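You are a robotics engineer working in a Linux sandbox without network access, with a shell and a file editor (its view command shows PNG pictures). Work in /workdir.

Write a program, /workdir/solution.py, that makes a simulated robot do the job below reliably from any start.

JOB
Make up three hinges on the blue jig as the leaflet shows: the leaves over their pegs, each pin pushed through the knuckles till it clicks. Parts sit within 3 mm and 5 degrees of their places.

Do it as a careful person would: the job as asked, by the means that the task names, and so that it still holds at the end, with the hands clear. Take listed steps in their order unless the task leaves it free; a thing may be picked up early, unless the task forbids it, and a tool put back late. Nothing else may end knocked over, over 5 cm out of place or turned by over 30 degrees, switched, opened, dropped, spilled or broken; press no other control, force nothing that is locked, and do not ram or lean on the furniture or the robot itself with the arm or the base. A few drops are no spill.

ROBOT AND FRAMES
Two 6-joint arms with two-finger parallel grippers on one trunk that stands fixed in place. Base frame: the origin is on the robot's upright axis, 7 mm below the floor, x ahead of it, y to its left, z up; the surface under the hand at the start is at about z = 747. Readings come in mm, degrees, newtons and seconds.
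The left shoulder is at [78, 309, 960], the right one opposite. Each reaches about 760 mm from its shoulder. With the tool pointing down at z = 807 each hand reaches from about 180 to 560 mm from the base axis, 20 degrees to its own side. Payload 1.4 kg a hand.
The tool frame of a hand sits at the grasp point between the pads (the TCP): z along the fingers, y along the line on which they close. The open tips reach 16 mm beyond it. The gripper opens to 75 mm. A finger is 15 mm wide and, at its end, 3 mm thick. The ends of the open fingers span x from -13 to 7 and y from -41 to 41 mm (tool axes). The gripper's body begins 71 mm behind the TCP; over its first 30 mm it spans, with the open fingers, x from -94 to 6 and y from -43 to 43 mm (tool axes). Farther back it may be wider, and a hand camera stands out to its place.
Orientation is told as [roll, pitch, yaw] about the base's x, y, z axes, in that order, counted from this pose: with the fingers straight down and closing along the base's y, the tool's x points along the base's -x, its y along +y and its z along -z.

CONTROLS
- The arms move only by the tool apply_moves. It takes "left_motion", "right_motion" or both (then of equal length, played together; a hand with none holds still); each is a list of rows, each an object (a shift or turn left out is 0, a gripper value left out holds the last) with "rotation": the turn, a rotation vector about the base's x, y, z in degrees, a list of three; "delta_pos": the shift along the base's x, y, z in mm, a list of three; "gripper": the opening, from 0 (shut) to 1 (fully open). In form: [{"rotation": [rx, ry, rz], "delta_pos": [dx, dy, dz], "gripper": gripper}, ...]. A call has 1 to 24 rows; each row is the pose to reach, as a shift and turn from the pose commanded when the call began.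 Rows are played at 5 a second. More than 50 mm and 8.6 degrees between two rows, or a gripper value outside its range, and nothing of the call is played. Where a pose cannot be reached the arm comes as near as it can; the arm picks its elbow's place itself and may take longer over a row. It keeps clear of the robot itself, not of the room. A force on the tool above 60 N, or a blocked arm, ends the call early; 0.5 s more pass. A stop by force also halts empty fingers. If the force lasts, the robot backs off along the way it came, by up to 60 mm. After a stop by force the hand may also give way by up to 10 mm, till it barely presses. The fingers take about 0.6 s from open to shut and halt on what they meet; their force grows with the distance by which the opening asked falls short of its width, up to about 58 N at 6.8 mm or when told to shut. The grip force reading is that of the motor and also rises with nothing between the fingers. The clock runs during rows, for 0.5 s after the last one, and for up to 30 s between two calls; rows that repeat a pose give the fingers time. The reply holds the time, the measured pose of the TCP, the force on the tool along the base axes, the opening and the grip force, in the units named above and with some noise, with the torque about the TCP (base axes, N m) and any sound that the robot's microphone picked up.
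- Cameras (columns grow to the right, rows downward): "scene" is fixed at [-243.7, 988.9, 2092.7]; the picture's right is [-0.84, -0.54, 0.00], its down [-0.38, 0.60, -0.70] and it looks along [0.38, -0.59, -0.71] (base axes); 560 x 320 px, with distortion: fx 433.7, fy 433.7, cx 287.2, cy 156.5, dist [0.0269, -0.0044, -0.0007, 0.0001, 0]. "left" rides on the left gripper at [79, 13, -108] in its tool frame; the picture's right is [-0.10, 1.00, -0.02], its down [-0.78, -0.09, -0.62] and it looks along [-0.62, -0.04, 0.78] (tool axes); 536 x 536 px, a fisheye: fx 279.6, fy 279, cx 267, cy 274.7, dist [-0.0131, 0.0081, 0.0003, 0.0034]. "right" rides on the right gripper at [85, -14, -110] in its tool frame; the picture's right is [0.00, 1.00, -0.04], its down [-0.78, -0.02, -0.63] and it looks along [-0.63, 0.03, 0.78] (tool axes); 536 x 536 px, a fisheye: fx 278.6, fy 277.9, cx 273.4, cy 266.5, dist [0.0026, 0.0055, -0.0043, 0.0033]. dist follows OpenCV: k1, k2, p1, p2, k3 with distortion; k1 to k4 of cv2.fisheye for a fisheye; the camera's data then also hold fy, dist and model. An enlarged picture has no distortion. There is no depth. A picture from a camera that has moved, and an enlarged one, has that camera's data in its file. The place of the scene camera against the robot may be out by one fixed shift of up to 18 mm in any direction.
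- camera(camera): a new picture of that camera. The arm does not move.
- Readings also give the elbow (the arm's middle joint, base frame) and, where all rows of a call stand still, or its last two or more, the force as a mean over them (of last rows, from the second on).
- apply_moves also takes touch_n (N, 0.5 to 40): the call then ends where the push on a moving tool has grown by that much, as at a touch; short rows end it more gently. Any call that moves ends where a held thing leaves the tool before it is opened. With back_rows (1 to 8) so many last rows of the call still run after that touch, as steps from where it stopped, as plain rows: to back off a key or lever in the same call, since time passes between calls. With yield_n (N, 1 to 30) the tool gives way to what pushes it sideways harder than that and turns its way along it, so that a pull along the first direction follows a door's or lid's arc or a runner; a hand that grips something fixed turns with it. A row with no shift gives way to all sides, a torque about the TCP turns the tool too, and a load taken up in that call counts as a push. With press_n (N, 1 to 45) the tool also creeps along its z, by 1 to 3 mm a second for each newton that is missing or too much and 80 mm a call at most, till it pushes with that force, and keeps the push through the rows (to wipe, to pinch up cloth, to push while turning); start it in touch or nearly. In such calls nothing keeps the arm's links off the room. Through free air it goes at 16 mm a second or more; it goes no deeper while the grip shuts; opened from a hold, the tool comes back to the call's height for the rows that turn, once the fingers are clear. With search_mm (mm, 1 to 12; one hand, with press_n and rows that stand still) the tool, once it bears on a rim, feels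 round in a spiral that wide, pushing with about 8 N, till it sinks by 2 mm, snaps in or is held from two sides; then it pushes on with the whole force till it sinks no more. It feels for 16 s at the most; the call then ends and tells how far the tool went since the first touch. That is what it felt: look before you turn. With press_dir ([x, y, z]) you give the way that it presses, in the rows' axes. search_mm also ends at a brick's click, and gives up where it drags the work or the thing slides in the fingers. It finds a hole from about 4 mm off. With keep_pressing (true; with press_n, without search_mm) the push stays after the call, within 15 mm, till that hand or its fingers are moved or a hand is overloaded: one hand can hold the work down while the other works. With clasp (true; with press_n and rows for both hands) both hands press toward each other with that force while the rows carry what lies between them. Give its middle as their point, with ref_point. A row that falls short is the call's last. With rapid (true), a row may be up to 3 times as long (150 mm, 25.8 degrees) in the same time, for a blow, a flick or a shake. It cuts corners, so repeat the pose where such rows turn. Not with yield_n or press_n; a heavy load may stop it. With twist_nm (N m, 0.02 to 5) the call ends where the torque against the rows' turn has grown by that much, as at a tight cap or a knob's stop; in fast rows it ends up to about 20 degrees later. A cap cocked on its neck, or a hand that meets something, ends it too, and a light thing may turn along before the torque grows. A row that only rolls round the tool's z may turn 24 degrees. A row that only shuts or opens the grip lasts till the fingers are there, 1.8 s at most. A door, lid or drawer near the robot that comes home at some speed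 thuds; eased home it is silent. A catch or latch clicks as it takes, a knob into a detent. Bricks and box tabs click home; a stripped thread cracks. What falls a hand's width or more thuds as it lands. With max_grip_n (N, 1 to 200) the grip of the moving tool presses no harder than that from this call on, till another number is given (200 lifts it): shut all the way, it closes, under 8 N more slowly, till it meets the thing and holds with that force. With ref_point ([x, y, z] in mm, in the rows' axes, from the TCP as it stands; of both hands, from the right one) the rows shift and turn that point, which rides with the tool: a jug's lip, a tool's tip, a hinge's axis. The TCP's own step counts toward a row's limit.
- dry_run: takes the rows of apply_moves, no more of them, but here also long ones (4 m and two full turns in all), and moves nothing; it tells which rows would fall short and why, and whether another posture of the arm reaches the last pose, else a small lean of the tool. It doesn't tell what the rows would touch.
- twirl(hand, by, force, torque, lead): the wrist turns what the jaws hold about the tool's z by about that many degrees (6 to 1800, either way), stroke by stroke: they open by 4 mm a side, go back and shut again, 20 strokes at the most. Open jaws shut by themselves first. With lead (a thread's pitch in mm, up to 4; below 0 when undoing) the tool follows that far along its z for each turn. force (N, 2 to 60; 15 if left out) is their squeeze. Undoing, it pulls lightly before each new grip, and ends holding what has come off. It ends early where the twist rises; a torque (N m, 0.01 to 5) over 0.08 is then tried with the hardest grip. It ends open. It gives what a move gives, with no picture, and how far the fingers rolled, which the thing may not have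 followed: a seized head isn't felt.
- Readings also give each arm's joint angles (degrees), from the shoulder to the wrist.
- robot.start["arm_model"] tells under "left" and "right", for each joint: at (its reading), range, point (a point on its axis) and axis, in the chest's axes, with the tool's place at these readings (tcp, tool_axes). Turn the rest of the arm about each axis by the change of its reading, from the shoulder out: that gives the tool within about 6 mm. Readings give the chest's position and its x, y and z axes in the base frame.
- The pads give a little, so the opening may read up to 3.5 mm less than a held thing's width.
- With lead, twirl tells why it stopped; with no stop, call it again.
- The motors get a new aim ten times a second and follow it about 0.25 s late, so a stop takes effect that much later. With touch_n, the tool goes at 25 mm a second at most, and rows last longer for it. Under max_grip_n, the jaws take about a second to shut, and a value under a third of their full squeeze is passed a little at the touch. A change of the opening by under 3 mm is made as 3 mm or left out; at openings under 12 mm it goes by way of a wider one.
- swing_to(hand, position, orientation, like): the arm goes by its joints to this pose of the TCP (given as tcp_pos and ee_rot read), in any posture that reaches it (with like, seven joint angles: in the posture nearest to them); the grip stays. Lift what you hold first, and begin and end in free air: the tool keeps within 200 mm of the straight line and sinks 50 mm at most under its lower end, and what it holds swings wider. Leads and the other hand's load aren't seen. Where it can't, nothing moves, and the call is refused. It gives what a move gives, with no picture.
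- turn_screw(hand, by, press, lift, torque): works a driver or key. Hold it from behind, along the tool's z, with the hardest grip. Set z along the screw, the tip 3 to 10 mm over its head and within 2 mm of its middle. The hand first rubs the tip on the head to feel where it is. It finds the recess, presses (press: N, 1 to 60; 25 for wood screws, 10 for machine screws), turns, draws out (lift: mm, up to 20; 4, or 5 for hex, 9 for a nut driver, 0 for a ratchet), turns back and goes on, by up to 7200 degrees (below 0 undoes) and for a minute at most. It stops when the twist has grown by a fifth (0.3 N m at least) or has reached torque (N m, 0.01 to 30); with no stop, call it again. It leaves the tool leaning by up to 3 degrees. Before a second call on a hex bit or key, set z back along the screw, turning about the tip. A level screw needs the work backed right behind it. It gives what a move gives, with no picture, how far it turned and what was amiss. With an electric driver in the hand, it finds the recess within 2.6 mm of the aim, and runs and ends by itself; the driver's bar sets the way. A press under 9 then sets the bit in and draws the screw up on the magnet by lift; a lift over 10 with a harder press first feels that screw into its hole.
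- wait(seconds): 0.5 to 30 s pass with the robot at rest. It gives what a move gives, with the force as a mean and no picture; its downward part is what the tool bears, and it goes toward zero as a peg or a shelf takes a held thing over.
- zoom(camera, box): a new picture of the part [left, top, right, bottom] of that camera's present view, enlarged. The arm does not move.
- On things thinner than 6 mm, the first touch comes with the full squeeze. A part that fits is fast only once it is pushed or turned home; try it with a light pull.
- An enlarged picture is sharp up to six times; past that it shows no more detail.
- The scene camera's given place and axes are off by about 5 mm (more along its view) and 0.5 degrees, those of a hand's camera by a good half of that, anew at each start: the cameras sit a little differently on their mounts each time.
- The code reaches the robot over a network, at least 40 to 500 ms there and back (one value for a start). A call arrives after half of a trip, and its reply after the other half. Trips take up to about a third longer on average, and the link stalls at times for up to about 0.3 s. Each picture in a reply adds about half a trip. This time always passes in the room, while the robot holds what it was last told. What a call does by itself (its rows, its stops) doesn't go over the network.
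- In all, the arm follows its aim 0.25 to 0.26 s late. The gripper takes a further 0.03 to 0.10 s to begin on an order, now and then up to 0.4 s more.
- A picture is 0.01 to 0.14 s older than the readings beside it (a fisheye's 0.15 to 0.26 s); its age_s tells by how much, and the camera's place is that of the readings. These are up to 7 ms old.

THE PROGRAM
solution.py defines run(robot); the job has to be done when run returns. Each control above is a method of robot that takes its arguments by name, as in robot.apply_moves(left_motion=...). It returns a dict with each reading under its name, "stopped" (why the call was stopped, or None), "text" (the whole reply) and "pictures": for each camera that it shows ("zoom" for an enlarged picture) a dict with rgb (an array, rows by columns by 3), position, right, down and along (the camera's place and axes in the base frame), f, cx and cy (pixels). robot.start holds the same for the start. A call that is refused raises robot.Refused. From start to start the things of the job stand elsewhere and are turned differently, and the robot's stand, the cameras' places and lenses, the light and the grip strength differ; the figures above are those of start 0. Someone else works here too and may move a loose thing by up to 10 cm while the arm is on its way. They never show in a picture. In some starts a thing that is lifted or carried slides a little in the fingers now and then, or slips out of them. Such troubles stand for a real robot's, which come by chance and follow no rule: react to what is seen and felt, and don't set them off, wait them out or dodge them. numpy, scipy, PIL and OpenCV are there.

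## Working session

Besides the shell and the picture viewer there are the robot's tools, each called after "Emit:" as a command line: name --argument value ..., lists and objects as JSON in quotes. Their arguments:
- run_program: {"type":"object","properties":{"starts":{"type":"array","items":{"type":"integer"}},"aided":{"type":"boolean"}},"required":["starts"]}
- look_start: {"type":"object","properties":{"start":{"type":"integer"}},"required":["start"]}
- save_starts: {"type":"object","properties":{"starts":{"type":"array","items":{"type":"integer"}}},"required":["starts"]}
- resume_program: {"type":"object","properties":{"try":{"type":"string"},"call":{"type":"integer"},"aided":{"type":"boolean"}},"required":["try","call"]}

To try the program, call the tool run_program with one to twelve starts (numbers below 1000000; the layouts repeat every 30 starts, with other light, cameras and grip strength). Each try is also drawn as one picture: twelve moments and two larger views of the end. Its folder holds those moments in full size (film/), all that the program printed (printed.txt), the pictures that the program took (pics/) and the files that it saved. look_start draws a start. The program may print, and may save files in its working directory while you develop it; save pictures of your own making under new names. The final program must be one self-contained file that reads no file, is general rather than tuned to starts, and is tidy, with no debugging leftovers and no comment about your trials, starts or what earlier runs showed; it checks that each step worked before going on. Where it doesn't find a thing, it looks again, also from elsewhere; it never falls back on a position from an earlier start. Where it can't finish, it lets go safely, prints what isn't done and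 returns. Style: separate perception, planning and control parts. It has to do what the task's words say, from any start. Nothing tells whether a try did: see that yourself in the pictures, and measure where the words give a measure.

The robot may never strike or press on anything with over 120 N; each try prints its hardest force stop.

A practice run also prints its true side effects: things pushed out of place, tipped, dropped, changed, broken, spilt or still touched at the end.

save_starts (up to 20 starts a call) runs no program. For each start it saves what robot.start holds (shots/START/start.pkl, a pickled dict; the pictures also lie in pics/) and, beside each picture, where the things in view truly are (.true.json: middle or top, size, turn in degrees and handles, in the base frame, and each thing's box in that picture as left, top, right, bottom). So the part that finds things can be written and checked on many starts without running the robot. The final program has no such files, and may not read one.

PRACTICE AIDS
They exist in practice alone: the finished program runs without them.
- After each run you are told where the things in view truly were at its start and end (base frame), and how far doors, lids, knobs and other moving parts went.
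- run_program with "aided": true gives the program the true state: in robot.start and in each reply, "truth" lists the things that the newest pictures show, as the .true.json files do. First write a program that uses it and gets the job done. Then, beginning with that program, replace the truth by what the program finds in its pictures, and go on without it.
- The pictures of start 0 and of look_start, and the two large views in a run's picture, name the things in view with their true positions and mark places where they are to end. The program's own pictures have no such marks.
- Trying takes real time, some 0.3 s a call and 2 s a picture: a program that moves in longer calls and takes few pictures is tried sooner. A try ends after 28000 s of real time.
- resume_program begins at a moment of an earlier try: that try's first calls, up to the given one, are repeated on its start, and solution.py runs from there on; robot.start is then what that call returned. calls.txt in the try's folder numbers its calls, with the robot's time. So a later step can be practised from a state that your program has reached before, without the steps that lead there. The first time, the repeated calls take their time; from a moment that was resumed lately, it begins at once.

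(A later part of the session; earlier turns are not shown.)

```bash
cd /workdir && cat src/40_view.py src/45_calib.py src/50_find.py
```

```text
# ======================================================================================
# Perception: pictures, and fitting shapes to their edges
# ======================================================================================

LENS_HALF_ANGLE = 59.0
EDGE_ERROR = 0.5  # pixels
GAMMA = 2.2  # edges are placed in linear light, where blur does not move them


def greyness(colours):
    """1 for the colour of steel, 0 for that of the table, the racks or the jig."""
    warmth = np.log((colours[..., 0] + 8) / (colours[..., 1:].min(-1) + 8))
    return np.clip(np.minimum(0.45 - warmth, warmth + 0.3) / 0.15, 0, 1)


class Picture:
    """One picture with its lens.  Points are given in the camera's own axes."""

    def __init__(self, data):
        self.rgb = np.asarray(data["rgb"], np.float32)
        self.light = cv2.GaussianBlur((self.rgb + 8.0) ** GAMMA, (0, 0), 0.7)
        tone = self.light[::2] ** (0.5 / GAMMA)
        self.grain = max(0.25, 2.0 * np.median(np.linalg.norm(np.diff(tone, axis=0), axis=2)))
        self.size = np.array(self.rgb.shape[1::-1])
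        self.heed = np.ones(self.rgb.shape[:2], np.float32)  # how much an edge counts at each pixel
        self.focal = np.array([data["f"], data.get("fy", data["f"])])
        self.middle = np.array([data["cx"], data["cy"]]) - 0.5
        self.fisheye = np.asarray(data["dist"], float) if data.get("model") == "fisheye" else None
        axes = np.c_[data["right"], data["down"], data["along"]]
        self.read_pose = pose(Rotation.from_matrix(axes).as_matrix(), data["position"])

    def round_steel(self):
        """The same picture, in which only edges beside something grey count."""
        other = copy.copy(self)
        other.heed = 0.15 + 0.85 * cv2.dilate(greyness(cv2.GaussianBlur(self.rgb, (0, 0), 0.8)), np.ones((5, 5)))
        return other

    def project(self, points):
        if self.fisheye is None:
            return points[..., :2] / np.maximum(points[..., 2:], 1e-6) * self.focal + self.middle
        out = np.hypot(points[..., 0], points[..., 1]) + 1e-9
        angle = np.arctan2(out, points[..., 2])
        bent = angle * np.polyval(np.r_[self.fisheye[::-1], 1.0], np.minimum(angle, 1.3) ** 2)
        return points[..., :2] * (bent / out)[..., None] * self.focal + self.middle

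    def shows(self, points, border=4):
        pixels = self.project(points)
        inside = ((pixels > border) & (pixels < self.size - 1 - border)).all(-1)
        return inside & (unit(points)[..., 2] > np.cos(np.radians(LENS_HALF_ANGLE)))

    def frame(self, points):
        """A square box [left, top, right, bottom] of the picture round these points."""
        pixels = self.project(points)
        half = int(np.clip(np.ptp(pixels, axis=0).max() / 2 + 14, 48, 200))
        middle = np.clip((pixels.min(0) + pixels.max(0)) / 2, half, self.size - half).astype(int)
        return np.r_[middle - half, middle + half].tolist()

    @staticmethod
    def sample(image, pixels):
        return cv2.remap(image, pixels.astype(np.float32), None, cv2.INTER_LINEAR,
                         borderMode=cv2.BORDER_REPLICATE)

    def edges_near(self, pixels, normals, reach, glossy):
        """Offsets along the normals and weights (0 to 1) of the clearest edges within reach.

        On glossy things only sharp edges count, not the soft flanks of a highlight.
        """
        reach += 2 * glossy
        steps = np.arange(-reach - 2, reach + 3)
        lines = pixels[:, None] + steps[:, None] * normals[:, None]
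        beside = (normals[:, ::-1] * [1, -1])[:, None]
        left, centre, right = (self.sample(self.light, lines + k * beside) for k in (-1.5, 0, 1.5))
        profile = (left + centre + right) / 3
        slope = np.linalg.norm(profile[:, 2:] - profile[:, :-2], axis=2)
        if glossy:
            slope = slope - 0.9 * cv2.blur(slope, (9, 1))
        sideways = np.linalg.norm((left - right)[:, 2:-2], axis=2) / 1.5
        before, here, after = slope[:, :-2], slope[:, 1:-1], slope[:, 2:]
        strength = np.where((here > before) & (here >= after), np.maximum((1 + glossy) * here - sideways, 0), 0.0)
        strength *= 0.5 / GAMMA * profile[:, 2:-2].mean(2) ** (0.5 / GAMMA - 1)
        offset = steps[2:-2] + 0.5 * (before - after) / np.minimum(before - 2 * here + after, -1e-6)
        best = np.argsort(-strength, axis=1)[:, :2 + reach // 4]
        strength = np.take_along_axis(strength, best, 1)
        offset = np.where(strength > 0, np.take_along_axis(offset, best, 1), 0.0)
        heed = np.take_along_axis(self.sample(self.heed, lines[:, 2:-2]), best, 1)
        return offset, heed * strength ** 2 / (strength ** 2 + self.grain ** 2)


class Outline:
    """The visible edge points of a shape at pose T, and the picture's edges near them."""

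    def __init__(self, picture, shape, T, covers):
        points, directions, outline = shape.edges(inv(T)[:3, 3])
        seen = picture.shows(apply(T, points))
        for cover, place, margin in covers:
            seen &= ~cover.hides(inv(place)[:3, 3], apply(inv(place) @ T, points), margin)
        self.picture, self.glossy, self.share, self.points = picture, shape.glossy, seen.mean(), points[seen]
        self.weights = np.where(outline[seen], 1.0, 0.4)
        there = apply(T, self.points)
        self.pixels = picture.project(there)
        flow = np.stack([picture.project(there + 0.01 * axis) - self.pixels for axis in T[:3, :3].T], 1) / 0.01
        self.normals = unit(np.einsum("nij,ni->nj", flow, directions[seen]))[:, ::-1] * [1, -1]
        gain = np.einsum("nij,nj->ni", flow, self.normals)
        self.jacobian = np.c_[gain, np.radians(np.cross(self.points, gain))]
        self.offsets = self.clarity = None

    def measure(self, reach):
        self.offsets, self.clarity = self.picture.edges_near(self.pixels, self.normals, reach, self.glossy)

    def support(self, step, width):
        """How well each edge point is matched after the step."""
        miss = self.offsets - (self.jacobian @ step)[:, None]
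        return (self.clarity * np.exp(-0.5 * (miss / width) ** 2)).max(1)

    def search(self, spread, reach):
        """The step, within the spread, that puts the most points on edges (annealed sampling)."""
        random = np.random.default_rng(0)
        some = random.permutation(len(self.points))[:300]
        jacobian, weights = self.jacobian[some] @ spread, self.weights[some] / self.weights[some].sum()
        miss = np.arange(-reach - 3, reach + 3.25, 0.5)[:, None] - self.offsets[some, None]
        trials = np.r_[np.zeros((1, 6)), random.normal(size=(1199, 6))]
        for width in np.geomspace(max(1.0, reach / 7), 0.9, 6):
            table = (self.clarity[some, None] * np.exp(-0.5 * (miss / width) ** 2)).max(2)
            cells = np.clip(2 * (trials @ jacobian.T + reach + 3) + 0.5, 0, table.shape[1] - 1).astype(int)
            merit = table[np.arange(len(some)), cells] @ weights - 0.003 * (trials ** 2).sum(1)
            best = trials[np.argsort(-merit)[:24]]
            jitter = np.linalg.cholesky(np.linalg.inv(jacobian.T * weights @ jacobian * 5 / width ** 2 + 4 * np.eye(6)))
            trials = np.r_[best, np.repeat(best, 24, 0) + random.normal(size=(576, 6)) @ jitter.T]
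        return spread @ best[0]

    def settle(self, drift, prior, width):
        """Robust least squares step and its information; drift is the way already gone from the guess."""
        step, rows = np.zeros(6), np.arange(len(self.points))
        trust = min(1.0, 150 / len(rows)) / EDGE_ERROR ** 2
        for scale in np.geomspace(width, 0.8, 5):
            miss = self.offsets - (self.jacobian @ step)[:, None]
            weight = self.clarity / (1 + (miss / scale) ** 2) ** 2
            nearest = weight.argmax(1)
            weighted = self.jacobian.T * weight[rows, nearest] * self.weights ** 2 * trust
            information = weighted @ self.jacobian + prior
            step = np.linalg.solve(information, weighted @ self.offsets[rows, nearest] - prior @ drift)
        return step, information


class Fit:
    """A shape fitted to a picture from a guess of its pose in the camera's axes.

    slack is the guess's uncertainty: three shifts and three turns in the shape's own axes, then
    its distance from the camera.  covers lists (shape, pose, margin) of things that may hide it.
    share is the part of its edges that is in view, and score the part of those that is matched.
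    """

    def __init__(self, picture, shape, guess, slack, covers=()):
        ray = np.r_[unit(inv(guess)[:3, 3]) * slack[6], 0, 0, 0]
        variance = np.diag(np.square(slack[:6])) + np.outer(ray, ray)
        self.pose, self.score, self.share, self.doubt = guess, 0.0, 0.0, np.sqrt(np.diag(variance))
        for width in (None, 2.5, 1.2):
            outline = Outline(picture, shape, self.pose, covers)
            if len(outline.points) < 25:
                return
            if width is None:
                spread = np.linalg.cholesky(variance)
                sway = np.percentile(np.linalg.norm(outline.jacobian @ spread, axis=1), 80)
                reach = int(np.clip(2.5 * sway, 4, 60))
                outline.measure(reach)
                step = outline.search(spread, reach)
            else:
                outline.measure(int(2 * width + 1))
                drift = step_between(np.eye(4), inv(guess) @ self.pose)
                step, information = outline.settle(drift, np.linalg.inv(variance), width)
            self.pose = self.pose @ nudged(np.eye(4), step)
        self.score, self.share = np.average(outline.support(step, 1.0), weights=outline.weights), outline.share
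        self.doubt = np.sqrt(np.diag(np.linalg.inv(information)))


class Sight:
    """A picture, with the pose of its camera in the room and the hand that hides part of it."""

    def __init__(self, picture, camera, hand, scale):
        self.picture, self.camera, self.eye, self.hand, self.scale = picture, camera, camera[:3, 3], hand, scale

    def fit(self, shape, guess, slack, others=(), rounds=2):
        """The best fit of a shape near a guess of its pose in the room; others are parts that may hide it."""
        covers = [(SHAPES[part.kind].scaled(self.scale), inv(self.camera) @ part.pose, 0.8) for part in others]
        best, start = None, inv(self.camera) @ guess
        for narrowing in np.geomspace(1.0, 0.5, rounds):
            fit = Fit(self.picture, shape.scaled(self.scale), start, narrowing * np.array(slack), [self.hand] + covers)
            if best is None or fit.score > best.score + 0.005:
                best, start = fit, fit.pose
        best.pose = self.camera @ best.pose
        return best

    def round_steel(self):
        return Sight(self.picture.round_steel(), self.camera, self.hand, self.scale)

    def shows_well(self, points):
        return self.picture.shows(apply(inv(self.camera), points), border=30).all()

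    def colours_at(self, points):
        return Picture.sample(self.picture.rgb, self.picture.project(apply(inv(self.camera), points))[None])[0]

    def top_view(self, origin, size, cell):
        """The picture as it falls on a level plane from the origin on, and where it is not hidden."""
        xs, ys = np.mgrid[0:size[0]:cell, 0:size[1]:cell]
        points = apply(inv(self.camera), np.dstack([xs, ys, np.zeros_like(xs)]) + origin)
        hand, to_tool = self.hand[0], inv(self.hand[1])
        hidden = hand.hides(to_tool[:3, 3], apply(to_tool, points.reshape(-1, 3)), 1.5).reshape(xs.shape)
        colours = Picture.sample(cv2.GaussianBlur(self.picture.rgb, (0, 0), 0.8), self.picture.project(points))
        return colours, self.picture.shows(points) & ~hidden


# ======================================================================================
# Perception: where the hands truly are.  The joints read off by some degrees and give
# under their load; sightings of the fixed jig tell by how much, and the parts' scale.
# ======================================================================================

ERROR_SPREAD = np.array([3.0] * 6 + [0.7] * 6 + [2.0] * 4 + [1.0] * 6)
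USUAL_POSTURE = np.array([0.0, 45.0, 70.0, 45.0, 0.0, 0.0])
SIGHTING_SPREAD = np.array([0.8, 0.8, 0.8, 0.25, 0.25, 0.25])
USUAL_SCALE = 1.05


def true_tool(q, errors, side):
    """Tool pose for the joint readings q, given the joints' offsets, gains and sags and two shifts."""
    upper, fore, wrist = np.sin(np.radians([q[1], q[1] + q[2] - FOREARM_BEND, q[1:4].sum()]))
    hand = forward(np.r_[0.0, q[1:]], side)[:3, :3] @ [0.1, 0.0, 1.0]
    wrist = 0.6 * wrist + 0.4 * hand[0]
    loads = np.array([0.55 * upper + 0.35 * fore + 0.1 * wrist, 0.8 * fore + 0.2 * wrist, wrist, -hand[1]])
    angles = q + errors[:6] + errors[6:12] * (q - USUAL_POSTURE) / 50 + np.r_[0.0, errors[12:16] * loads, 0.0]
    return shift(*errors[16:19]) @ forward(angles, side) @ shift(*errors[19:22])


class Calibration:
    def __init__(self):
        self.errors = {side: np.zeros(len(ERROR_SPREAD)) for side in SIDES}
        self.mounts = {}  # the tool's pose in its camera's axes
        self.jig, self.scale, self.sightings = None, USUAL_SCALE, []

    def true(self, reading, side):
        return true_tool(joints(reading, side), self.errors[side], side)

    def reading(self, T, side):
        """What the arm reads when its tool is truly at T."""
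        wanted = joints(T, side)
        q = wanted
        for _ in range(3):
            q = q + wanted - joints(true_tool(q, self.errors[side], side), side)
        return forward(q, side)

    def add(self, side, reading, seen, weight):
        """Take in the jig's pose as seen by a hand's camera, and fit everything anew."""
        self.sightings.append((side, joints(reading, side), seen[:3, :3], seen[:3, 3] / self.scale, weight))
        jig = reading @ inv(self.mounts[side]) @ seen if self.jig is None else self.jig
        start = np.r_[jig[:3, 3], heading(jig), self.scale, np.ravel(list(self.errors.values()))]
        self.jig, self.scale, self.errors = self.unpack(least_squares(self.misfit, start, x_scale="jac", ftol=1e-4).x)

    @staticmethod
    def unpack(values):
        return flat(*values[:4]), values[4], dict(zip(SIDES, values[5:].reshape(2, -1)))

    def misfit(self, values):
        jig, scale, errors = self.unpack(values)
        rows = [[(scale - USUAL_SCALE) / 0.05]] + [error / ERROR_SPREAD for error in errors.values()]
        for side, q, R, p, weight in self.sightings:
            seen = jig @ inv(pose(R, p * scale)) @ self.mounts[side]
            miss = step_between(true_tool(q, errors[side], side), seen) * weight / SIGHTING_SPREAD
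            rows.append(miss / (1 + miss @ miss / 12) ** 0.33)
        return np.concatenate(rows)


# ======================================================================================
# Perception: finding the jig and the loose parts
# ======================================================================================

FAINT_FIT, POOR_FIT, FAIR_FIT, CLEAR_FIT = 0.4, 0.5, 0.6, 0.73
JIG_SLACK, FINE_SLACK = (1.5, 1.2, 1.2, 0.3, 0.3, 0.3, 0), (0.25, 0.25, 0.25, 0.05, 0.05, 0.05, 0)
SEATED_SLACK = {TWO: (1.5, 1.5, 2, 4, 3, 2, 1), ONE: (1.5, 1.5, 2, 4, 3, 2, 1), PIN: (3, 0.7, 0.4, 0.01, 0.3, 0.3, 0)}
CLOSE_SLACK = {TWO: (2, 2, 1.5, 1.5, 1.5, 1.5, 4), ONE: (2, 2, 1.5, 1.5, 1.5, 1.5, 4), PIN: (2, 1.5, 1.5, 0.01, 1, 1.5, 4)}
SLIP_SLACK = {TWO: (4, 2, 3, 4, 10, 3, 2), ONE: (4, 2, 3, 4, 10, 3, 2), PIN: (4, 1.5, 3, 0.01, 10, 3, 2)}


def find_jig(sight, height):
    """The fit of the jig, found as a blue oblong near the given height, or None."""
    origin, cell = np.array([150.0, -650.0, height]), 2.0
    colours, seen = sight.top_view(origin, (750, 1300), cell)
    red, green, blue = np.moveaxis(colours, 2, 0)
    mask = ((blue > 1.15 * red + 3) & (green > red) & seen).astype(np.uint8)
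    mask = cv2.morphologyEx(cv2.medianBlur(mask, 3), cv2.MORPH_CLOSE, np.ones((5, 5)))
    eye, fits = sight.eye, []
    for contour in cv2.findContours(mask, cv2.RETR_EXTERNAL, cv2.CHAIN_APPROX_SIMPLE)[0]:
        corners = origin + np.c_[cv2.boxPoints(cv2.minAreaRect(contour))[:, ::-1] * cell, np.zeros(4)]
        short, long = sorted(np.diff(corners[:3], axis=0), key=np.linalg.norm)
        growth = (np.linalg.norm(long) + cell) / (2 * JIG_HALF * sight.scale)
        if 0.75 < growth < 1.3 and 55 < np.linalg.norm(short) < 150:
            middle = eye + (corners.mean(0) - eye) / growth + [0, 0, -PAD_FOOT * sight.scale]
            guess = flat(*middle, np.degrees(np.arctan(-long[0] / (long[1] + 1e-9))))
            fits += [sight.fit(SHAPES[JIG], guess @ pose(rot("x", roll)), (4, 5, 4, 2, 3, 2, 6), rounds=4)
                     for roll in (0, -3, 3)]
    return max((fit for fit in fits if fit.score > 0.48 and fit.share > 0.6), key=lambda fit: fit.score, default=None)


def grey_patches(colours, seen, cell, oblongs, yaws):
    """Where a grey figure made of oblongs (start, end, width) lies in a top view: (x, y, yaw), best first."""
    tone = np.sqrt(colours + 8.0)
    slope_x, slope_y = cv2.Sobel(tone, -1, 0, 1) / 4, cv2.Sobel(tone, -1, 1, 0) / 4
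    grey = greyness(colours) * seen
    length, width = 2 * max(oblong[1] for oblong in oblongs), max(oblong[2] for oblong in oblongs)
    half = int(np.hypot(length, width) / 2 / cell) + 2
    xs, ys = np.mgrid[-half:half + 1, -half:half + 1] * cell

    def sum_over(image, weights):
        return cv2.filter2D(image.astype(np.float32), -1, weights.astype(np.float32))

    def clarity(slope, other):
        excess = np.maximum(slope - 1.5 * other, 0) ** 2 * seen
        return excess / (excess + 0.5)

    merits = []
    for yaw in yaws:
        cos, sin = rot("z", yaw)[:2, 0].tolist()
        along, across = xs * cos + ys * sin, np.abs(ys * cos - xs * sin)
        lengthwise, crosswise = (np.sqrt((slope_x * a + slope_y * b) ** 2 @ np.ones(3, np.float32))
                                 for a, b in ((cos, sin), (-sin, cos)))
        sides = sum(np.exp(-((across - w / 2) / cell) ** 2) * (along > a) * (along < b) for a, b, w in oblongs)
        ends = sum(1.5 * np.exp(-((along - x) / cell) ** 2) * (across < w / 2) for *span, w in oblongs for x in span)
        inside = sum((along > a) * (along < b) * (across < (w - cell) / 2) for a, b, w in oblongs)
        edges = sum_over(clarity(crosswise, lengthwise), sides) + sum_over(clarity(lengthwise, crosswise), ends)
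        merits.append(edges / (sides + ends).sum() * (0.1 + 0.9 * sum_over(grey, inside / inside.sum())))
    merit, best, found = np.max(merits, 0), np.argmax(merits, 0), []
    while merit.max() > 0.2 and len(found) < 14:
        row, column = np.unravel_index(merit.argmax(), merit.shape)
        yaw = float(yaws[best[row, column]])
        found.append((row * cell, column * cell, yaw))
        taken = cv2.boxPoints(((float(column), float(row)), ((width + 10) / cell, 1.3 * length / cell), -yaw))
        cv2.fillConvexPoly(merit, taken.round().astype(np.int32), 0.0)
    return found


def readings(centre, pins, scale, rolls=(0,)):
    """The parts that an oblong with this centre might be."""
    turns = [pose(rot("z", yaw) @ rot("x", roll)) for yaw in (0, 180) for roll in rolls]
    return [Part(kind, centre @ R @ shift(*-scale * np.array(CENTRES[kind])), scale)
            for kind in ((PIN,) if pins else (TWO, ONE)) for R in turns]


def best_match(sight, guesses, slack, rounds, others=()):
    """The score and the fitted part for the guess that suits the picture best."""
    matches = []
    for guess in guesses:
        fit = sight.fit(SHAPES[guess.kind], guess.pose, slack, others, rounds)
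        grey = greyness(sight.colours_at(apply(fit.pose, sight.scale * np.array(FACES[guess.kind])))).mean()
        facing = 1.0 if guess.kind == PIN else abs(unit(apply(inv(fit.pose), sight.eye))[2])
        score = fit.score * min(1.0, 0.4 + grey) * min(1.0, 0.4 + fit.share) * min(1.0, 0.4 + 2 * facing)
        matches.append((score, Part(guess.kind, fit.pose, sight.scale)))
    return max(matches, key=lambda match: match[0])


def gleams(sight, pin):
    """Whether the pin is brighter than what lies on either side of it."""
    left, middle, right = (sight.colours_at(apply(pin.pose @ shift(y=y), FACES[PIN])).min(1) + 8 for y in (-5, 0, 5))
    return min(np.median(middle / left), np.median(middle / right)) > 1.1


def spot_parts(sight, middle, reach, pins):
    """What look like pins, or else leaves, within reach of a point at about its height, clearest first."""
    scale, cell, origin = sight.scale, 1.1 if pins else 1.5, middle - [reach, reach, 0]
    if pins:
        neck = -CENTRES[PIN][0]
        oblongs = [(neck - HEAD_LENGTH, neck, 2 * HEAD), (neck, neck + PIN_LENGTH, 2 * PIN_SHANK[0][1])]
        yaws, slack = np.arange(-180, 180, 4.0), np.array((3, 1, 1, 0.01, 1, 2, 3))
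    else:
        oblongs = [(-LEAF_HALF, LEAF_HALF, PLATE_OUTER - PLATE_INNER)]
        yaws, slack = np.arange(-90, 90, 4.0), np.array((2, 2.5, 1, 8, 5, 2, 8))
    colours, seen = sight.top_view(origin, (2 * reach, 2 * reach), cell)
    sight, matches = sight.round_steel(), []
    for x, y, yaw in grey_patches(colours, seen, cell, np.array(oblongs) * scale, yaws):
        part = best_match(sight, readings(flat(*(origin + [x, y, 0]), yaw), pins, scale), slack, 1)[1]
        matches.append(best_match(sight, [part], 0.6 * slack, 1))
    return [part for score, part in sorted(matches, key=lambda match: -match[0])
            if score > 0.38 and (not pins or gleams(sight, part) and sight.shows_well(part.corners))]


def levelled(sight, T, height):
    """The pose T laid level at this height, on the same line of sight."""
    eye = sight.eye
    return flat(*eye + (T[:3, 3] - eye) * (height - eye[2]) / (T[2, 3] - eye[2]), heading(T))


def identify(sight, guess, pads, covers=()):
    """The part that an enlarged picture shows where one is guessed to be, however it lies, or None.

    pads is the height of the jig's pads: things lie a little below it, or on the jig a little above.
    """
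    pins = guess.kind == PIN
    spin = 0.01 if pins else 1.0
    score, part = best_match(sight, [guess], (3, 3, 2, spin, 1, 2, 4), 3, covers)
    if score < CLEAR_FIT:
        if pins:
            guesses = [part for height in (-19, -12, -6, 5) for x in (-5, 5)
                       for part in readings(levelled(sight, guess.centre, pads + height) @ shift(x), pins, sight.scale)]
            rough = best_match(sight, guesses, (4, 2, 1, spin, 2, 2, 2), 2)[1]
        else:
            guesses = readings(guess.centre, pins, sight.scale, (-30, 0, 30, 155, 205))
            rough = best_match(sight.round_steel(), guesses, (3, 3, 2, 12, 8, 3, 8), 4)[1]
        other_score, other = best_match(sight, [rough], (1, 1, 1, 4 * spin, 3, 1, 4), 3, covers)
        if other_score > score + 0.02:
            score, part = other_score, other
    return part if score > (FAIR_FIT + POOR_FIT) / 2 and abs(part.middle[2] - pads) < 32 else None


def shows_holes(sight, leaf):
    return sight.fit(HOLES[leaf.kind], leaf.pose, FINE_SLACK, rounds=1).score > 0.4
```

```bash
cd /workdir && cat src/60_plan.py src/65_rescue.py src/70_arm.py
```

```text
# ======================================================================================
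# Planning
# ======================================================================================

JOINT_LOW = np.array([-100.0, -30.0, 24.0, -85.0, -80.0, -114.0])
JOINT_HIGH = np.array([100.0, 110.0, 150.0, 85.0, 80.0, 114.0])
STIFFNESS = np.array([80.0, 80.0, 80.0, 10.0, 10.0, 10.0])  # N m per radian
MOST_GIVE = 26.0  # degrees by which a joint may be loaded before the arm counts as blocked
HOVER = 45.0  # height above a part from which it is looked at
PUSH = np.array([1.0, 0.0, -0.13])  # along the pin, and a little down to keep the hinge on its pegs
MOST_PUSH = 40.0  # N


def tool_pose(position, yaw=0.0, pitch=0.0, roll=0.0):
    """Fingers down, tipped forward by the pitch, then leant by the roll and turned by the yaw."""
    return pose(rot("z", yaw) @ rot("x", roll) @ rot("y", -pitch) @ FINGERS_DOWN, position)


def tool_values(T):
    yaw, roll, pitch = Rotation.from_matrix(T[:3, :3] @ FINGERS_DOWN).as_euler("ZXY", degrees=True)
    return np.r_[T[:3, 3], yaw, -pitch, roll]


def glide(A, B, pace):
    """Tool poses from A to B, at most pace mm apart, easing in and out."""
    start, way = tool_values(A), tool_values(B) - tool_values(A)
    rows = int(np.ceil(1.3 * max(np.linalg.norm(way[:3]) / pace, np.linalg.norm(way[3:]) / min(6.5, pace / 2), 0.5)))
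    shares = np.arange(1, rows + 1) / rows
    values = start + np.outer(shares - 0.3 * np.sin(2 * np.pi * shares) / (2 * np.pi), way)
    return [tool_pose(v[:3], *v[3:]) for v in values]


def wrist_detour(A, B, side):
    """Tool poses to pass between A and B if gliding straight would take the wrist out of its range."""
    if all(joints(T, side)[3] < JOINT_HIGH[3] and abs(joints(T, side)[5]) < JOINT_HIGH[5] for T in glide(A, B, 30)):
        return []
    start, way = joints(A, side), joints(B, side) - joints(A, side)
    shares = np.linspace(0, 1, int(np.abs(way).max() / 40) + 2)[1:-1]
    return [pose(forward(start + share * way, side)[:3, :3], (A + share * (B - A))[:3, 3]) for share in shares]


def lifted(T, height):
    """The tool pose drawn back upward, along the faces of the fingers."""
    return shift(*height * unit([0, 0, 1] - T[2, 1] * T[:3, 1])) @ T


def give(q, side, force, point):
    """By how many degrees the joints give when a point of the tool pushes with this force."""
    here = apply(forward(q, side), point)
    levers = [(apply(forward(q + step, side), point) - here) / np.radians(0.1) for step in 0.1 * np.eye(6)]
    return np.degrees(np.dot(levers, force) / 1000 / STIFFNESS)


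def strength(T, side, seat):
    """How hard a hand at the tool pose T can push a pin into this seat."""
    return min(MOST_PUSH, MOST_GIVE / np.abs(give(joints(T, side), side, seat[:3, :3] @ PUSH, (0, 0, 8))).max())


def leeway(T, side, calibration):
    """By how many degrees the joints keep within their ranges at this true tool pose."""
    true = joints(T, side)
    read = true - calibration.errors[side][:6]
    return min((read - JOINT_LOW).min(), (JOINT_HIGH - read).min(), true[2] - JOINT_LOW[2])


def strain(T, side, calibration):
    """How awkward it is for the arm to work at and above this tool pose; infinite if it can't."""
    room = min(leeway(shift(z=z) @ T, side, calibration) for z in (0, HOVER))
    return np.inf if room < 0 or T[1, 1] < -0.76 else 4 * max(0, 1 - room / 15) ** 2


def viewpoint(position, yaw, pitch, side, calibration):
    """The nearest reachable thing to this tool pose: pitched further, or else drawn back."""
    inward = unit((shoulder(side) - position) * [1, 1, 0])
    for back, more in itertools.product(range(0, 400, 15), range(0, 19, 3)):
        T = tool_pose(position + back * inward, yaw, min(pitch + more, 38))
        if leeway(T, side, calibration) > 12:
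            return T
    return None


def finger_span(pitch, height):
    """How far a pitched finger reaches behind and ahead of its lowest corner, up to a height above it."""
    tip = (FINGER_FRONT - FINGER_BACK) * rot("y", -pitch)[::2, 0]
    return -height * np.tan(np.radians(pitch)), tip[0] + max(0.0, (height - tip[1]) * np.tan(np.radians(41 - pitch)))


class Grasp:
    """A way for one hand to hold a part: a leaf across its width, a pin by its head."""

    def __init__(self, kind, side, yaw, pitch, scale):
        self.side, self.pitch, self.best_pitch, self.failures = side, pitch, 15 if kind == PIN else 20, 0
        low, high = scale * np.array((PLATE_INNER, PLATE_OUTER) if kind == TWO else EXTENT[kind][1])
        self.width = high - low
        if kind == PIN:
            corner = [-finger_span(pitch, 8.0)[1] - 1.2, 0.0, -4.8]
        else:
            corner = [-np.mean(finger_span(pitch, 12.0)) * np.cos(np.radians(yaw)), (low + high) / 2, -1.5]
        self.tool = shift(*corner) @ tool_pose((0, 0, 0), yaw, pitch) @ shift(-FINGER_FRONT, 0, -FINGER_END)
        if kind == ONE:  # the finger on the knuckle keeps above the other leaf's plate
            self.tool = shift(y=low) @ pose(rot("x", 4.5)) @ shift(y=-low) @ self.tool

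    def cost(self, T, calibration):
        """How awkward this grasp is on a part at T; infinite if the arm can't do it."""
        pitch, roll = tool_values(T @ self.tool)[4:]
        if abs(roll) > 40 or not -25 < pitch < 52:
            return np.inf
        return (1.0 + self.failures + ((self.pitch - self.best_pitch) / 20) ** 2 + 0.4 * max(0, pitch - 40)
                + strain(T @ self.tool, self.side, calibration))


class DrivingGrasp(Grasp):
    """A deep, flat grasp on the head of a pin that sticks out of its hinge.  It spares the wrist."""

    def __init__(self, side, pitch, roll, scale):
        super().__init__(PIN, side, 0, pitch, scale)
        self.roll = roll
        self.tool = tool_pose((-2.5, 0, -0.5), 0, pitch, roll) @ shift(-FINGER_BACK, 0, -FINGER_END)

    def cost_to_push(self, seat, need, calibration):
        """How awkward this grasp is for pushing a pin into the seat with the needed force."""
        poses = [seat @ shift(x) @ self.tool for x in (0, -45)]
        lack = max(0.0, need - min(strength(T, self.side, seat) for T in poses))
        return (2 * self.failures + lack + 0.1 * self.pitch + 0.05 * abs(self.roll)
                + max(strain(T, self.side, calibration) for T in poses))


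def grasps_for(kind, scale):
    return [Grasp(kind, side, yaw, pitch, scale) for side in SIDES
            for yaw in ((0,) if kind == PIN else (0, 180)) for pitch in range(10, 51, 5)]


class Bench:
    """What is known of the work: the jig, the loose parts, and the (kind, station) of those fitted."""

    def __init__(self):
        self.calibration = Calibration()
        self.loose, self.fitted, self.racks = [], set(), []
        self.proud = {}  # by how much the pin of a station still sticks out
        self.unchecked = set()  # stations whose parts may have been disturbed
        self.rejects = collections.Counter()  # how often each fitted part has failed its check
        self.leads = collections.deque(maxlen=2)  # places where parts have lately been lost from view
        self.mirages = []  # what looked like parts but proved to be none
        self.snags = []  # tool poses at which a part could not be got hold of

    def seat(self, kind, station, jig=None):
        """Where a part of this kind belongs."""
        offset = (-LEAF_HALF, STATION_Y[station], KNUCKLE) if kind == PIN else (0, STATION_Y[station], 0)
        return (self.calibration.jig if jig is None else jig) @ shift(*self.calibration.scale * np.array(offset))

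    def seated(self, kind, station, jig=None):
        out = self.proud.get(station, 0.0) if kind == PIN else 0.0
        return Part(kind, self.seat(kind, station, jig) @ shift(-out), self.calibration.scale)

    def leaves(self, station, jig=None):
        return [self.seated(kind, station, jig) for kind in (TWO, ONE) if (kind, station) in self.fitted]

    def vacant(self, kind):
        return [station for station in STATION_Y if (kind, station) not in self.fitted]

    def missing(self, *kinds):
        return any(sum(part.kind == kind for part in self.loose) < len(self.vacant(kind)) for kind in kinds)

    def step(self):
        """The kind of part that is to be fitted next, or None."""
        return next((kind for kind in STEPS if self.vacant(kind)), None)

    def built(self):
        """The jig and what has been fitted on it."""
        return [Part(JIG, self.calibration.jig, self.calibration.scale)] + [self.seated(*seat) for seat in self.fitted]

    def covers(self, part):
        """What may hide some of a loose part; set a little low, so that a small error does not bury the part."""
        return [Part(other.kind, shift(z=-3) @ other.pose, other.scale) for other in self.built()
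                if np.linalg.norm(other.surface - part.middle, axis=1).min() < 45]

    def knows(self, part, eye):
        """Whether what is seen from the eye has been noted before, as a part or as a mirage."""
        seated = [self.seated(kind, station) for kind, station in self.fitted if kind == part.kind]
        return (any(part.looks_like(other, eye) for other in self.loose)
                or any(part.looks_like(other, eye, 12 if part.kind == PIN else 5) for other in seated)
                or any(coincide(other.pose, part.pose, eye, 12) for other in seated)
                or sum(part.looks_like(other, eye) for other in self.mirages) > 3)

    def is_in_place(self, part, station, eye):
        """Whether this seems to be a leaf on its pegs or a pin in its hinge."""
        seat = self.seat(part.kind, station)
        if len(self.leaves(station)) != STEPS.index(part.kind):
            return False
        if part.kind == PIN:
            tip = apply(inv(seat) @ part.pose, (PIN_LENGTH * part.scale, 0, 0))
            return 3 < tip[0] < 85 and np.hypot(*tip[1:]) < 7
        return coincide(seat, part.pose, eye, 7) and self.rejects[part.kind, station] < 3

    def note(self, found, eye):
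        """Take note of a part that has been found."""
        self.loose.append(found)
        for part, station in itertools.product(sorted(self.loose, key=lambda p: STEPS.index(p.kind)), STATION_Y):
            if station in self.vacant(part.kind) and self.is_in_place(part, station, eye):
                self.loose.remove(part)
                self.fitted.add((part.kind, station))
                self.unchecked.add(station)

    def reject(self, kind, station):
        """Count a part as not fitted, and with it those that come after it."""
        self.fitted -= {(later, station) for later in STEPS[STEPS.index(kind):]}
        self.rejects[kind, station] += 1

    def unsettle(self, place):
        """Doubt everything that may have been disturbed round this place."""
        self.leads.append(place)
        self.loose = [part for part in self.loose if np.linalg.norm((part.middle - place)[:2]) > 110]
        self.unchecked |= {station for _, station in self.fitted
                           if np.linalg.norm(self.seat(TWO, station)[:2, 3] - place[:2]) < 170}

    def doubt(self, kind):
        """Forget the loose parts of this kind, so that they are looked for anew."""
        self.mirages += [part for part in self.loose if part.kind == kind]
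        self.loose = [part for part in self.loose if part.kind != kind]

    def jig_shape(self):
        """The jig with the leaves that are on it."""
        leaves = [leaf_solids(kind, STATION_Y[station]) for kind, station in sorted(self.fitted) if kind != PIN]
        return Shape(sum(leaves, SHAPES[JIG].solids), SHAPES[JIG].spacing)

    def spots(self):
        """Places on the table in front of the jig."""
        level = TABLE * self.calibration.scale
        return apply(self.calibration.jig, [(x, y, level) for x in (-115, -150) for y in range(-100, 101, 50)])

    def is_free(self, spot):
        return all(np.linalg.norm((spot - point)[:2]) > 100 for point in self.racks + [p.middle for p in self.loose])

    def is_stranded(self, part):
        """Whether this is a leaf that lies aslant, on the jig, or where the fingers have snagged."""
        x, y, _ = apply(inv(self.calibration.jig), part.middle) / part.scale
        return part.kind != PIN and (tilt(part.pose) > 6 or abs(x) < JIG_X[1] + 20 and abs(y) < JIG_HALF + 20
                                     or any(np.linalg.norm(snag[:3, 3] - part.middle) < 40 for snag in self.snags))

    def surroundings(self, part):
        """Points on the known things near a part, and on a floor under its lowest point."""
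        floor = np.mgrid[-60:60:2.5, -60:60:2.5, :1].reshape(3, -1).T + np.r_[part.middle[:2], part.surface[:, 2].min()]
        points = np.concatenate([floor] + [other.surface for other in self.loose + self.built() if other is not part])
        return points[np.linalg.norm(points - part.middle, axis=1) < 80]


class Routes:
    """Plans how parts of one kind get to the jig: directly, or laid down on the way and taken anew."""

    def __init__(self, kind, bench):
        self.kind, self.bench, self.grasps = kind, bench, grasps_for(kind, bench.calibration.scale)
        rest = shift(z=HEAD * bench.calibration.scale if kind == PIN else 0.0)
        stops = [flat(*spot, yaw) @ rest for spot in bench.spots() for yaw in range(-180, 180, 20)]
        to_jig, scale = inv(bench.calibration.jig), bench.calibration.scale
        self.stops = [T for T in stops if Part(kind, to_jig @ T, scale).corners[:, 0].max() < -62]
        self.at_stops = np.array([self.costs(T) for T in self.stops])

    def costs(self, T):
        return np.array([grasp.cost(T, self.bench.calibration) for grasp in self.grasps])

    def first_leg(self, start, goal):
        """The cheapest route's cost, its first grasp, and its first stop (None if that is the goal)."""
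        at_stops = self.at_stops + [[0.0 if self.bench.is_free(T[:3, 3]) else np.inf] for T in self.stops]
        at_start, direct = self.costs(start), self.costs(goal)
        onward = direct
        for _ in range(2):
            by_stop = at_stops + (at_stops + onward).min(1, keepdims=True) + 1.0
            onward = np.minimum(direct, by_stop.min(0))
        best = np.argmin(at_start + onward)
        stop = None if direct[best] <= onward[best] else self.stops[by_stop[:, best].argmin()]
        return at_start[best] + onward[best], self.grasps[best], stop

    def next_leg(self):
        """The next leg of the cheapest way to share the parts out: part, station, grasp and stop, or None."""
        parts = [part for part in self.bench.loose if part.kind == self.kind]
        stations = self.bench.vacant(self.kind)
        legs = {(part, n): self.first_leg(part.pose, self.bench.seat(self.kind, n)) for part in parts for n in stations}
        count = min(len(parts), len(stations))
        shares = [list(zip(some, order)) for some in itertools.combinations(parts, count)
                  for order in itertools.permutations(stations, count)]
        share = min(shares, key=lambda pairs: sum(min(legs[pair][0], 100.0) for pair in pairs))
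        pair = min(share, key=lambda pair: legs[pair][0] - 50 * (tilt(pair[0].pose) > 6), default=None)
        return pair + legs[pair][1:] if pair and np.isfinite(legs[pair][0]) else None


# ======================================================================================
# Planning: getting a stranded leaf out and onto the table, right side up
# ======================================================================================

FULL_BITE = 6.0  # how far the fingers should reach down the faces that they pinch
FINGER_PROFILE = np.array([(7, 0, -56), (FINGER_FRONT, 0, FINGER_END), (FINGER_BACK, 0, FINGER_END), (-75, 0, -56)])
HAND_BULK = Block([(x, sign * y, z) for sign in (-1, 1)  # round the gripper's body, the wrist and the camera
                   for x, y, z in ((-94, 50, -68), (-94, 50, -110), (7, 50, -68), (-80, 32, -260),
                                   (104, 30, -118), (90, 30, -92))]).surface(50)
ATTITUDES = np.array([tool_pose((0, 0, 0), 0, pitch, roll) for pitch in range(-75, 81, 5) for roll in (-15, -5, 0, 5, 15)])


def pinches(kind):
    """Pairs of opposite points by which a leaf can be held, with how far their faces reach above them."""
    side, spans = PLATE_SIDE[kind], KNUCKLE_SPANS[kind]
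    for (start, end), (y, z) in itertools.product(spans, ((0, 0), (-3, 0), (3, 0), (0, 3.5))):
        yield (start, y, KNUCKLE + z), (end, y, KNUCKLE + z), 3.0 - 0.3 * abs(y) - z
    for x in (-29, -23, -6, 0, 6, 23, 29):
        on_knuckle = any(start < x < end for start, end in spans)
        inner = (x, -side * KNUCKLE, KNUCKLE - 2) if on_knuckle else (x, side * PLATE_INNER, PLATE / 2)
        yield inner, (x, side * PLATE_OUTER, PLATE / 2), PLATE / 2


class Pinch:
    """A grasp on a stranded leaf in which the fingers come down as far as the things round it allow.

    The frame lies between the pinched points, with its y axis along the line on which the fingers close.
    """

    def __init__(self, leaf, frame, points, rim, obstacles, pitch):
        R = tool_pose((0, 0, 0), 0, pitch)
        xs, _, zs = apply(R, FINGER_PROFILE).T
        tip = np.array([np.interp(pitch, (-65, 65), xs[[2, 1]]), 0.0, zs.min()])
        xs, zs = np.array([min(xs[:2]) - 0.1, xs[1], xs[2], max(xs[2:]) + 0.1]) - tip[0], zs - tip[2]
        underside = np.min([np.interp(obstacles[:, 0] + play, xs, zs) for play in (-1.5, 0, 1.5)], axis=0)
        top = points[:, 2].min() + rim
        self.bite = min(FULL_BITE, top - np.max(obstacles[:, 2] - underside, initial=-np.inf))
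        self.tool = inv(leaf.pose) @ frame @ shift(z=top - self.bite) @ shift(*-tip) @ R
        self.side, self.pitch, self.failures, self.width = None, pitch, 0, np.ptp(points[:, 1])
        self.cost = (0.15 * (FULL_BITE - self.bite) ** 2 + 20 * max(0.0, 1.5 - self.bite) - 0.3 * rim
                     + ((pitch - 15) / 40) ** 2 + 3 * np.ptp(points[:, 2]) / self.width + 4 * frame[2, 1] ** 2)


def possible_pinches(leaf, bench):
    things = bench.surroundings(leaf), leaf.surface
    for (*pair, rim), sign, slant in itertools.product(pinches(leaf.kind), (1, -1), (0, -13, 13)):
        points = apply(leaf.pose, leaf.scale * np.array(pair))
        line = sign * unit(points[1] - points[0])
        ahead = unit(np.cross(line, [0, 0, 1]))
        frame = pose(np.c_[ahead, line, np.cross(ahead, line)] @ rot("x", slant), points.mean(0))
        points, around, own = (apply(inv(frame), cloud) for cloud in (points, *things))
        half = abs(points[0, 1])
        obstacles = np.r_[around[np.abs(around[:, 1]) > half - 1], own[np.abs(own[:, 1]) > half + 1.5]]
        obstacles = obstacles[np.abs(obstacles[:, 1]) < half + 9]
        if abs(frame[2, 1]) < 0.65:
            yield from (Pinch(leaf, frame, points, rim, obstacles, pitch) for pitch in (-30, -15, 0, 15, 30, 42))


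def landing_costs(held):
    """For each attitude of the hand: the cost of so letting go of a part, and the grasp point's height.

    held is the part in the tool's frame.  A leaf that leans by less than 80 degrees settles right side up.
    """
    ups = ATTITUDES[:, 2, :3].T
    heights = -(held.surface @ ups).min(0)
    room = (HAND_BULK @ ups).min(0) + heights
    lean = np.degrees(np.arccos(np.clip(held.pose[:3, 2] @ ups, -1, 1)))
    costs = np.where(lean < 80, lean / 25 + np.maximum(0, lean - 68) / 4, 22 - lean / 30) + np.maximum(0, 1 - room / 20)
    return np.where(room > 2, costs, np.inf), heights


def landing(held, side, start, bench):
    """The cost and the tool pose of the best way to set a held part on the table, coming from the start."""
    costs, heights = landing_costs(held)
    spots = sorted(bench.spots(), key=lambda spot: (not bench.is_free(spot), np.linalg.norm(spot - start[:3, 3])))[:4]
    best, to_jig = (np.inf, None), inv(bench.calibration.jig)
    for k in np.argsort(costs):
        if costs[k] >= best[0]:
            break
        for spot, yaw in itertools.product(spots, range(-135, 136, 15)):
            T = flat(*spot + [0, 0, heights[k]], yaw) @ shift(*-apply(ATTITUDES[k], held.middle)[:2]) @ ATTITUDES[k]
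            lies = to_jig @ T @ held.pose
            # a leaf that is still upside down is best turned over from crosswise
            askew = abs(lies[0, 0]) * 3 if tilt(lies) > 80 else abs(heading(lies)) / 90
            x, _, z = apply(to_jig @ T, HAND_BULK).T
            crowding = 5 * (not bench.is_free(spot)) + max(0.0, 20 - np.min(z[x > -65], initial=20))
            cost = costs[k] + askew + crowding + strain(T, side, bench.calibration)
            best = min(best, (cost, T), key=lambda option: option[0])
    return best


def rescuing_grasp(leaf, bench):
    """The best pinch for taking a stranded leaf to the table, or None."""
    options, calibration = [], bench.calibration
    for pinch in possible_pinches(leaf, bench):
        T, held = leaf.pose @ pinch.tool, Part(leaf.kind, inv(pinch.tool), leaf.scale)
        x, _, z = apply(inv(calibration.jig) @ T, HAND_BULK).T
        crowding = max(0.0, 14 - z.min()) / 10 + max(0.0, (x - 0.36 * z).max() - 115) / 6  # the jig, the leaflet
        snagging = sum((2.5 + snag[:3, 1] @ T[:3, 1]) * np.exp(-np.sum((snag - T)[:3, 3] ** 2) / 15 ** 2)
                       for snag in bench.snags)
        if pinch.bite > 0 and z.min() > TABLE + 3:
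            cost, least = pinch.cost + crowding + snagging, landing_costs(held)[0].min()
            options += [(cost + strain(T, side, calibration), least, side, pinch, held) for side in SIDES]
    lowest, best = np.inf, None
    for cost, least, side, pinch, held in sorted(options, key=lambda option: option[0] + option[1]):
        if cost + least + 1 >= lowest:
            break
        cost += landing(held, side, leaf.pose, bench)[0]
        if cost < lowest:
            lowest, best, pinch.side = cost, pinch, side
    return best


# ======================================================================================
# Control: one arm
# ======================================================================================

LAG = np.array([0.1, 0.28, 0.12, 0.08, 0.1, 0.1])  # friction holds each joint back by this
MOST_ROWS = 24


class Mishap(Exception):
    """A step did not turn out as it should."""


class Arm:
    """One arm with its gripper and camera.  Poses asked for and told are true ones, not readings."""

    def __init__(self, robot, side, calibration):
        self.robot, self.side, self.calibration, self.clicked = robot, side, calibration, False
        self.note(robot.start)
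        self.command, self.opening, self.trim = self.reading, FULL_GAP, np.zeros(6)
        self.lens = Picture(robot.start["pictures"][side])
        calibration.mounts[side] = inv(self.lens.read_pose) @ self.reading

    @property
    def tool(self):
        return self.calibration.true(self.reading, self.side)

    @property
    def mount(self):
        return self.calibration.mounts[self.side]

    def note(self, reply):
        turned = Rotation.from_euler("xyz", reply[f"{self.side}_ee_rot"], degrees=True).as_matrix()
        self.reading = pose(turned @ FINGERS_DOWN, reply[f"{self.side}_tcp_pos"])
        self.gap, self.time = reply[f"{self.side}_finger_gap"], reply["time"]

    def call(self, control, **arguments):
        try:
            reply = control(**arguments)
        except self.robot.Refused as refusal:
            raise Mishap(f"a call was refused: {refusal}") from refusal
        self.clicked |= bool(re.search("heard:.*(snap|click)", reply["text"]))
        return reply

    def play(self, commands):
        """Send a row for each commanded pose."""
        for first in range(0, len(commands), MOST_ROWS):
            batch = commands[first:first + MOST_ROWS]
            steps = [step_between(self.command, T).tolist() for T in batch]
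            rows = [{"delta_pos": s[:3], "rotation": s[3:], "gripper": float(self.opening / FULL_GAP)} for s in steps]
            reply = self.call(self.robot.apply_moves, **{f"{self.side}_motion": rows})
            self.note(reply)
            self.command = batch[-1]
            if reply["stopped"] or "out of reach" in reply["text"]:
                self.command, self.trim = self.reading, np.zeros(6)
                if reply["stopped"]:
                    raise Mishap(reply["stopped"])
                return

    def move(self, *waypoints, pace=30.0, force=(0, 0, 0), point=(0, 0, 0)):
        """Go through the tool poses at some mm a row, aiming past the last by the joints' lag and give."""
        wanted = [self.calibration.reading(T, self.side) for T in waypoints]
        goal = joints(wanted[-1], self.side)
        way = goal - joints(([self.reading] + wanted)[-2], self.side)
        beyond = self.trim + LAG * np.tanh(way / 0.2) + give(goal, self.side, force, point)
        wanted[-1] = forward(goal + beyond, self.side)
        wanted = [T for A, B in zip([self.command] + wanted, wanted) for T in wrist_detour(A, B, self.side) + [B]]
        rows = [T for A, B in zip([self.command] + wanted, wanted) for T in glide(A, B, pace)]
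        self.play(rows + rows[-1:])

    def settle(self, T, tolerance, tries=8, point=(0, 0, 0)):
        """Correct the pose till a point of the tool is within the tolerance (x, y, z) of its aim."""
        goal = joints(self.calibration.reading(T, self.side), self.side)
        for _ in range(tries):
            if (np.abs(apply(T, point) - apply(self.tool, point)) < tolerance).all():
                return
            self.move(T, pace=4.0)
            self.trim = np.clip(0.8 * self.trim + 0.3 * (goal - joints(self.reading, self.side)), -0.4, 0.4)

    def travel(self, T, height):
        """Go to T, by way of the given height unless it lies straight above or below; True if it got there."""
        ends = self.tool, T
        over = [shift(z=max(0.0, height - end[2, 3])) @ end for end in ends]
        near = np.linalg.norm((T - ends[0])[:2, 3]) < 12 and np.linalg.norm(step_between(*ends)[3:]) < 10
        self.trim = np.zeros(6)
        self.move(*[top for top, end in zip(over, ends) if not near and end[2, 3] < height - 5], T)
        astray = step_between(self.command, self.reading)
        if np.linalg.norm(astray[:3]) > 9 or np.linalg.norm(astray[3:]) > 2.2:
            self.command = self.reading
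        if np.linalg.norm(self.tool[:3, 3] - T[:3, 3]) > 8:
            self.move(T)
        return np.linalg.norm(self.tool[:3, 3] - T[:3, 3]) < 12

    def grip(self, opening):
        self.opening = opening
        self.play([self.command] * 3)

    def look(self, points=None):
        """A picture from the hand's camera, enlarged round the given points if there are any."""
        camera = self.tool @ inv(self.mount)
        if points is None:
            data = self.call(self.robot.camera, camera=self.side)["pictures"][self.side]
        else:
            frame = self.lens.frame(apply(inv(camera), points))
            data = self.call(self.robot.zoom, camera=self.side, box=frame)["pictures"]["zoom"]
        return Sight(Picture(data), camera, (hand_shape(self.gap), self.mount, 0.9), self.calibration.scale)
```

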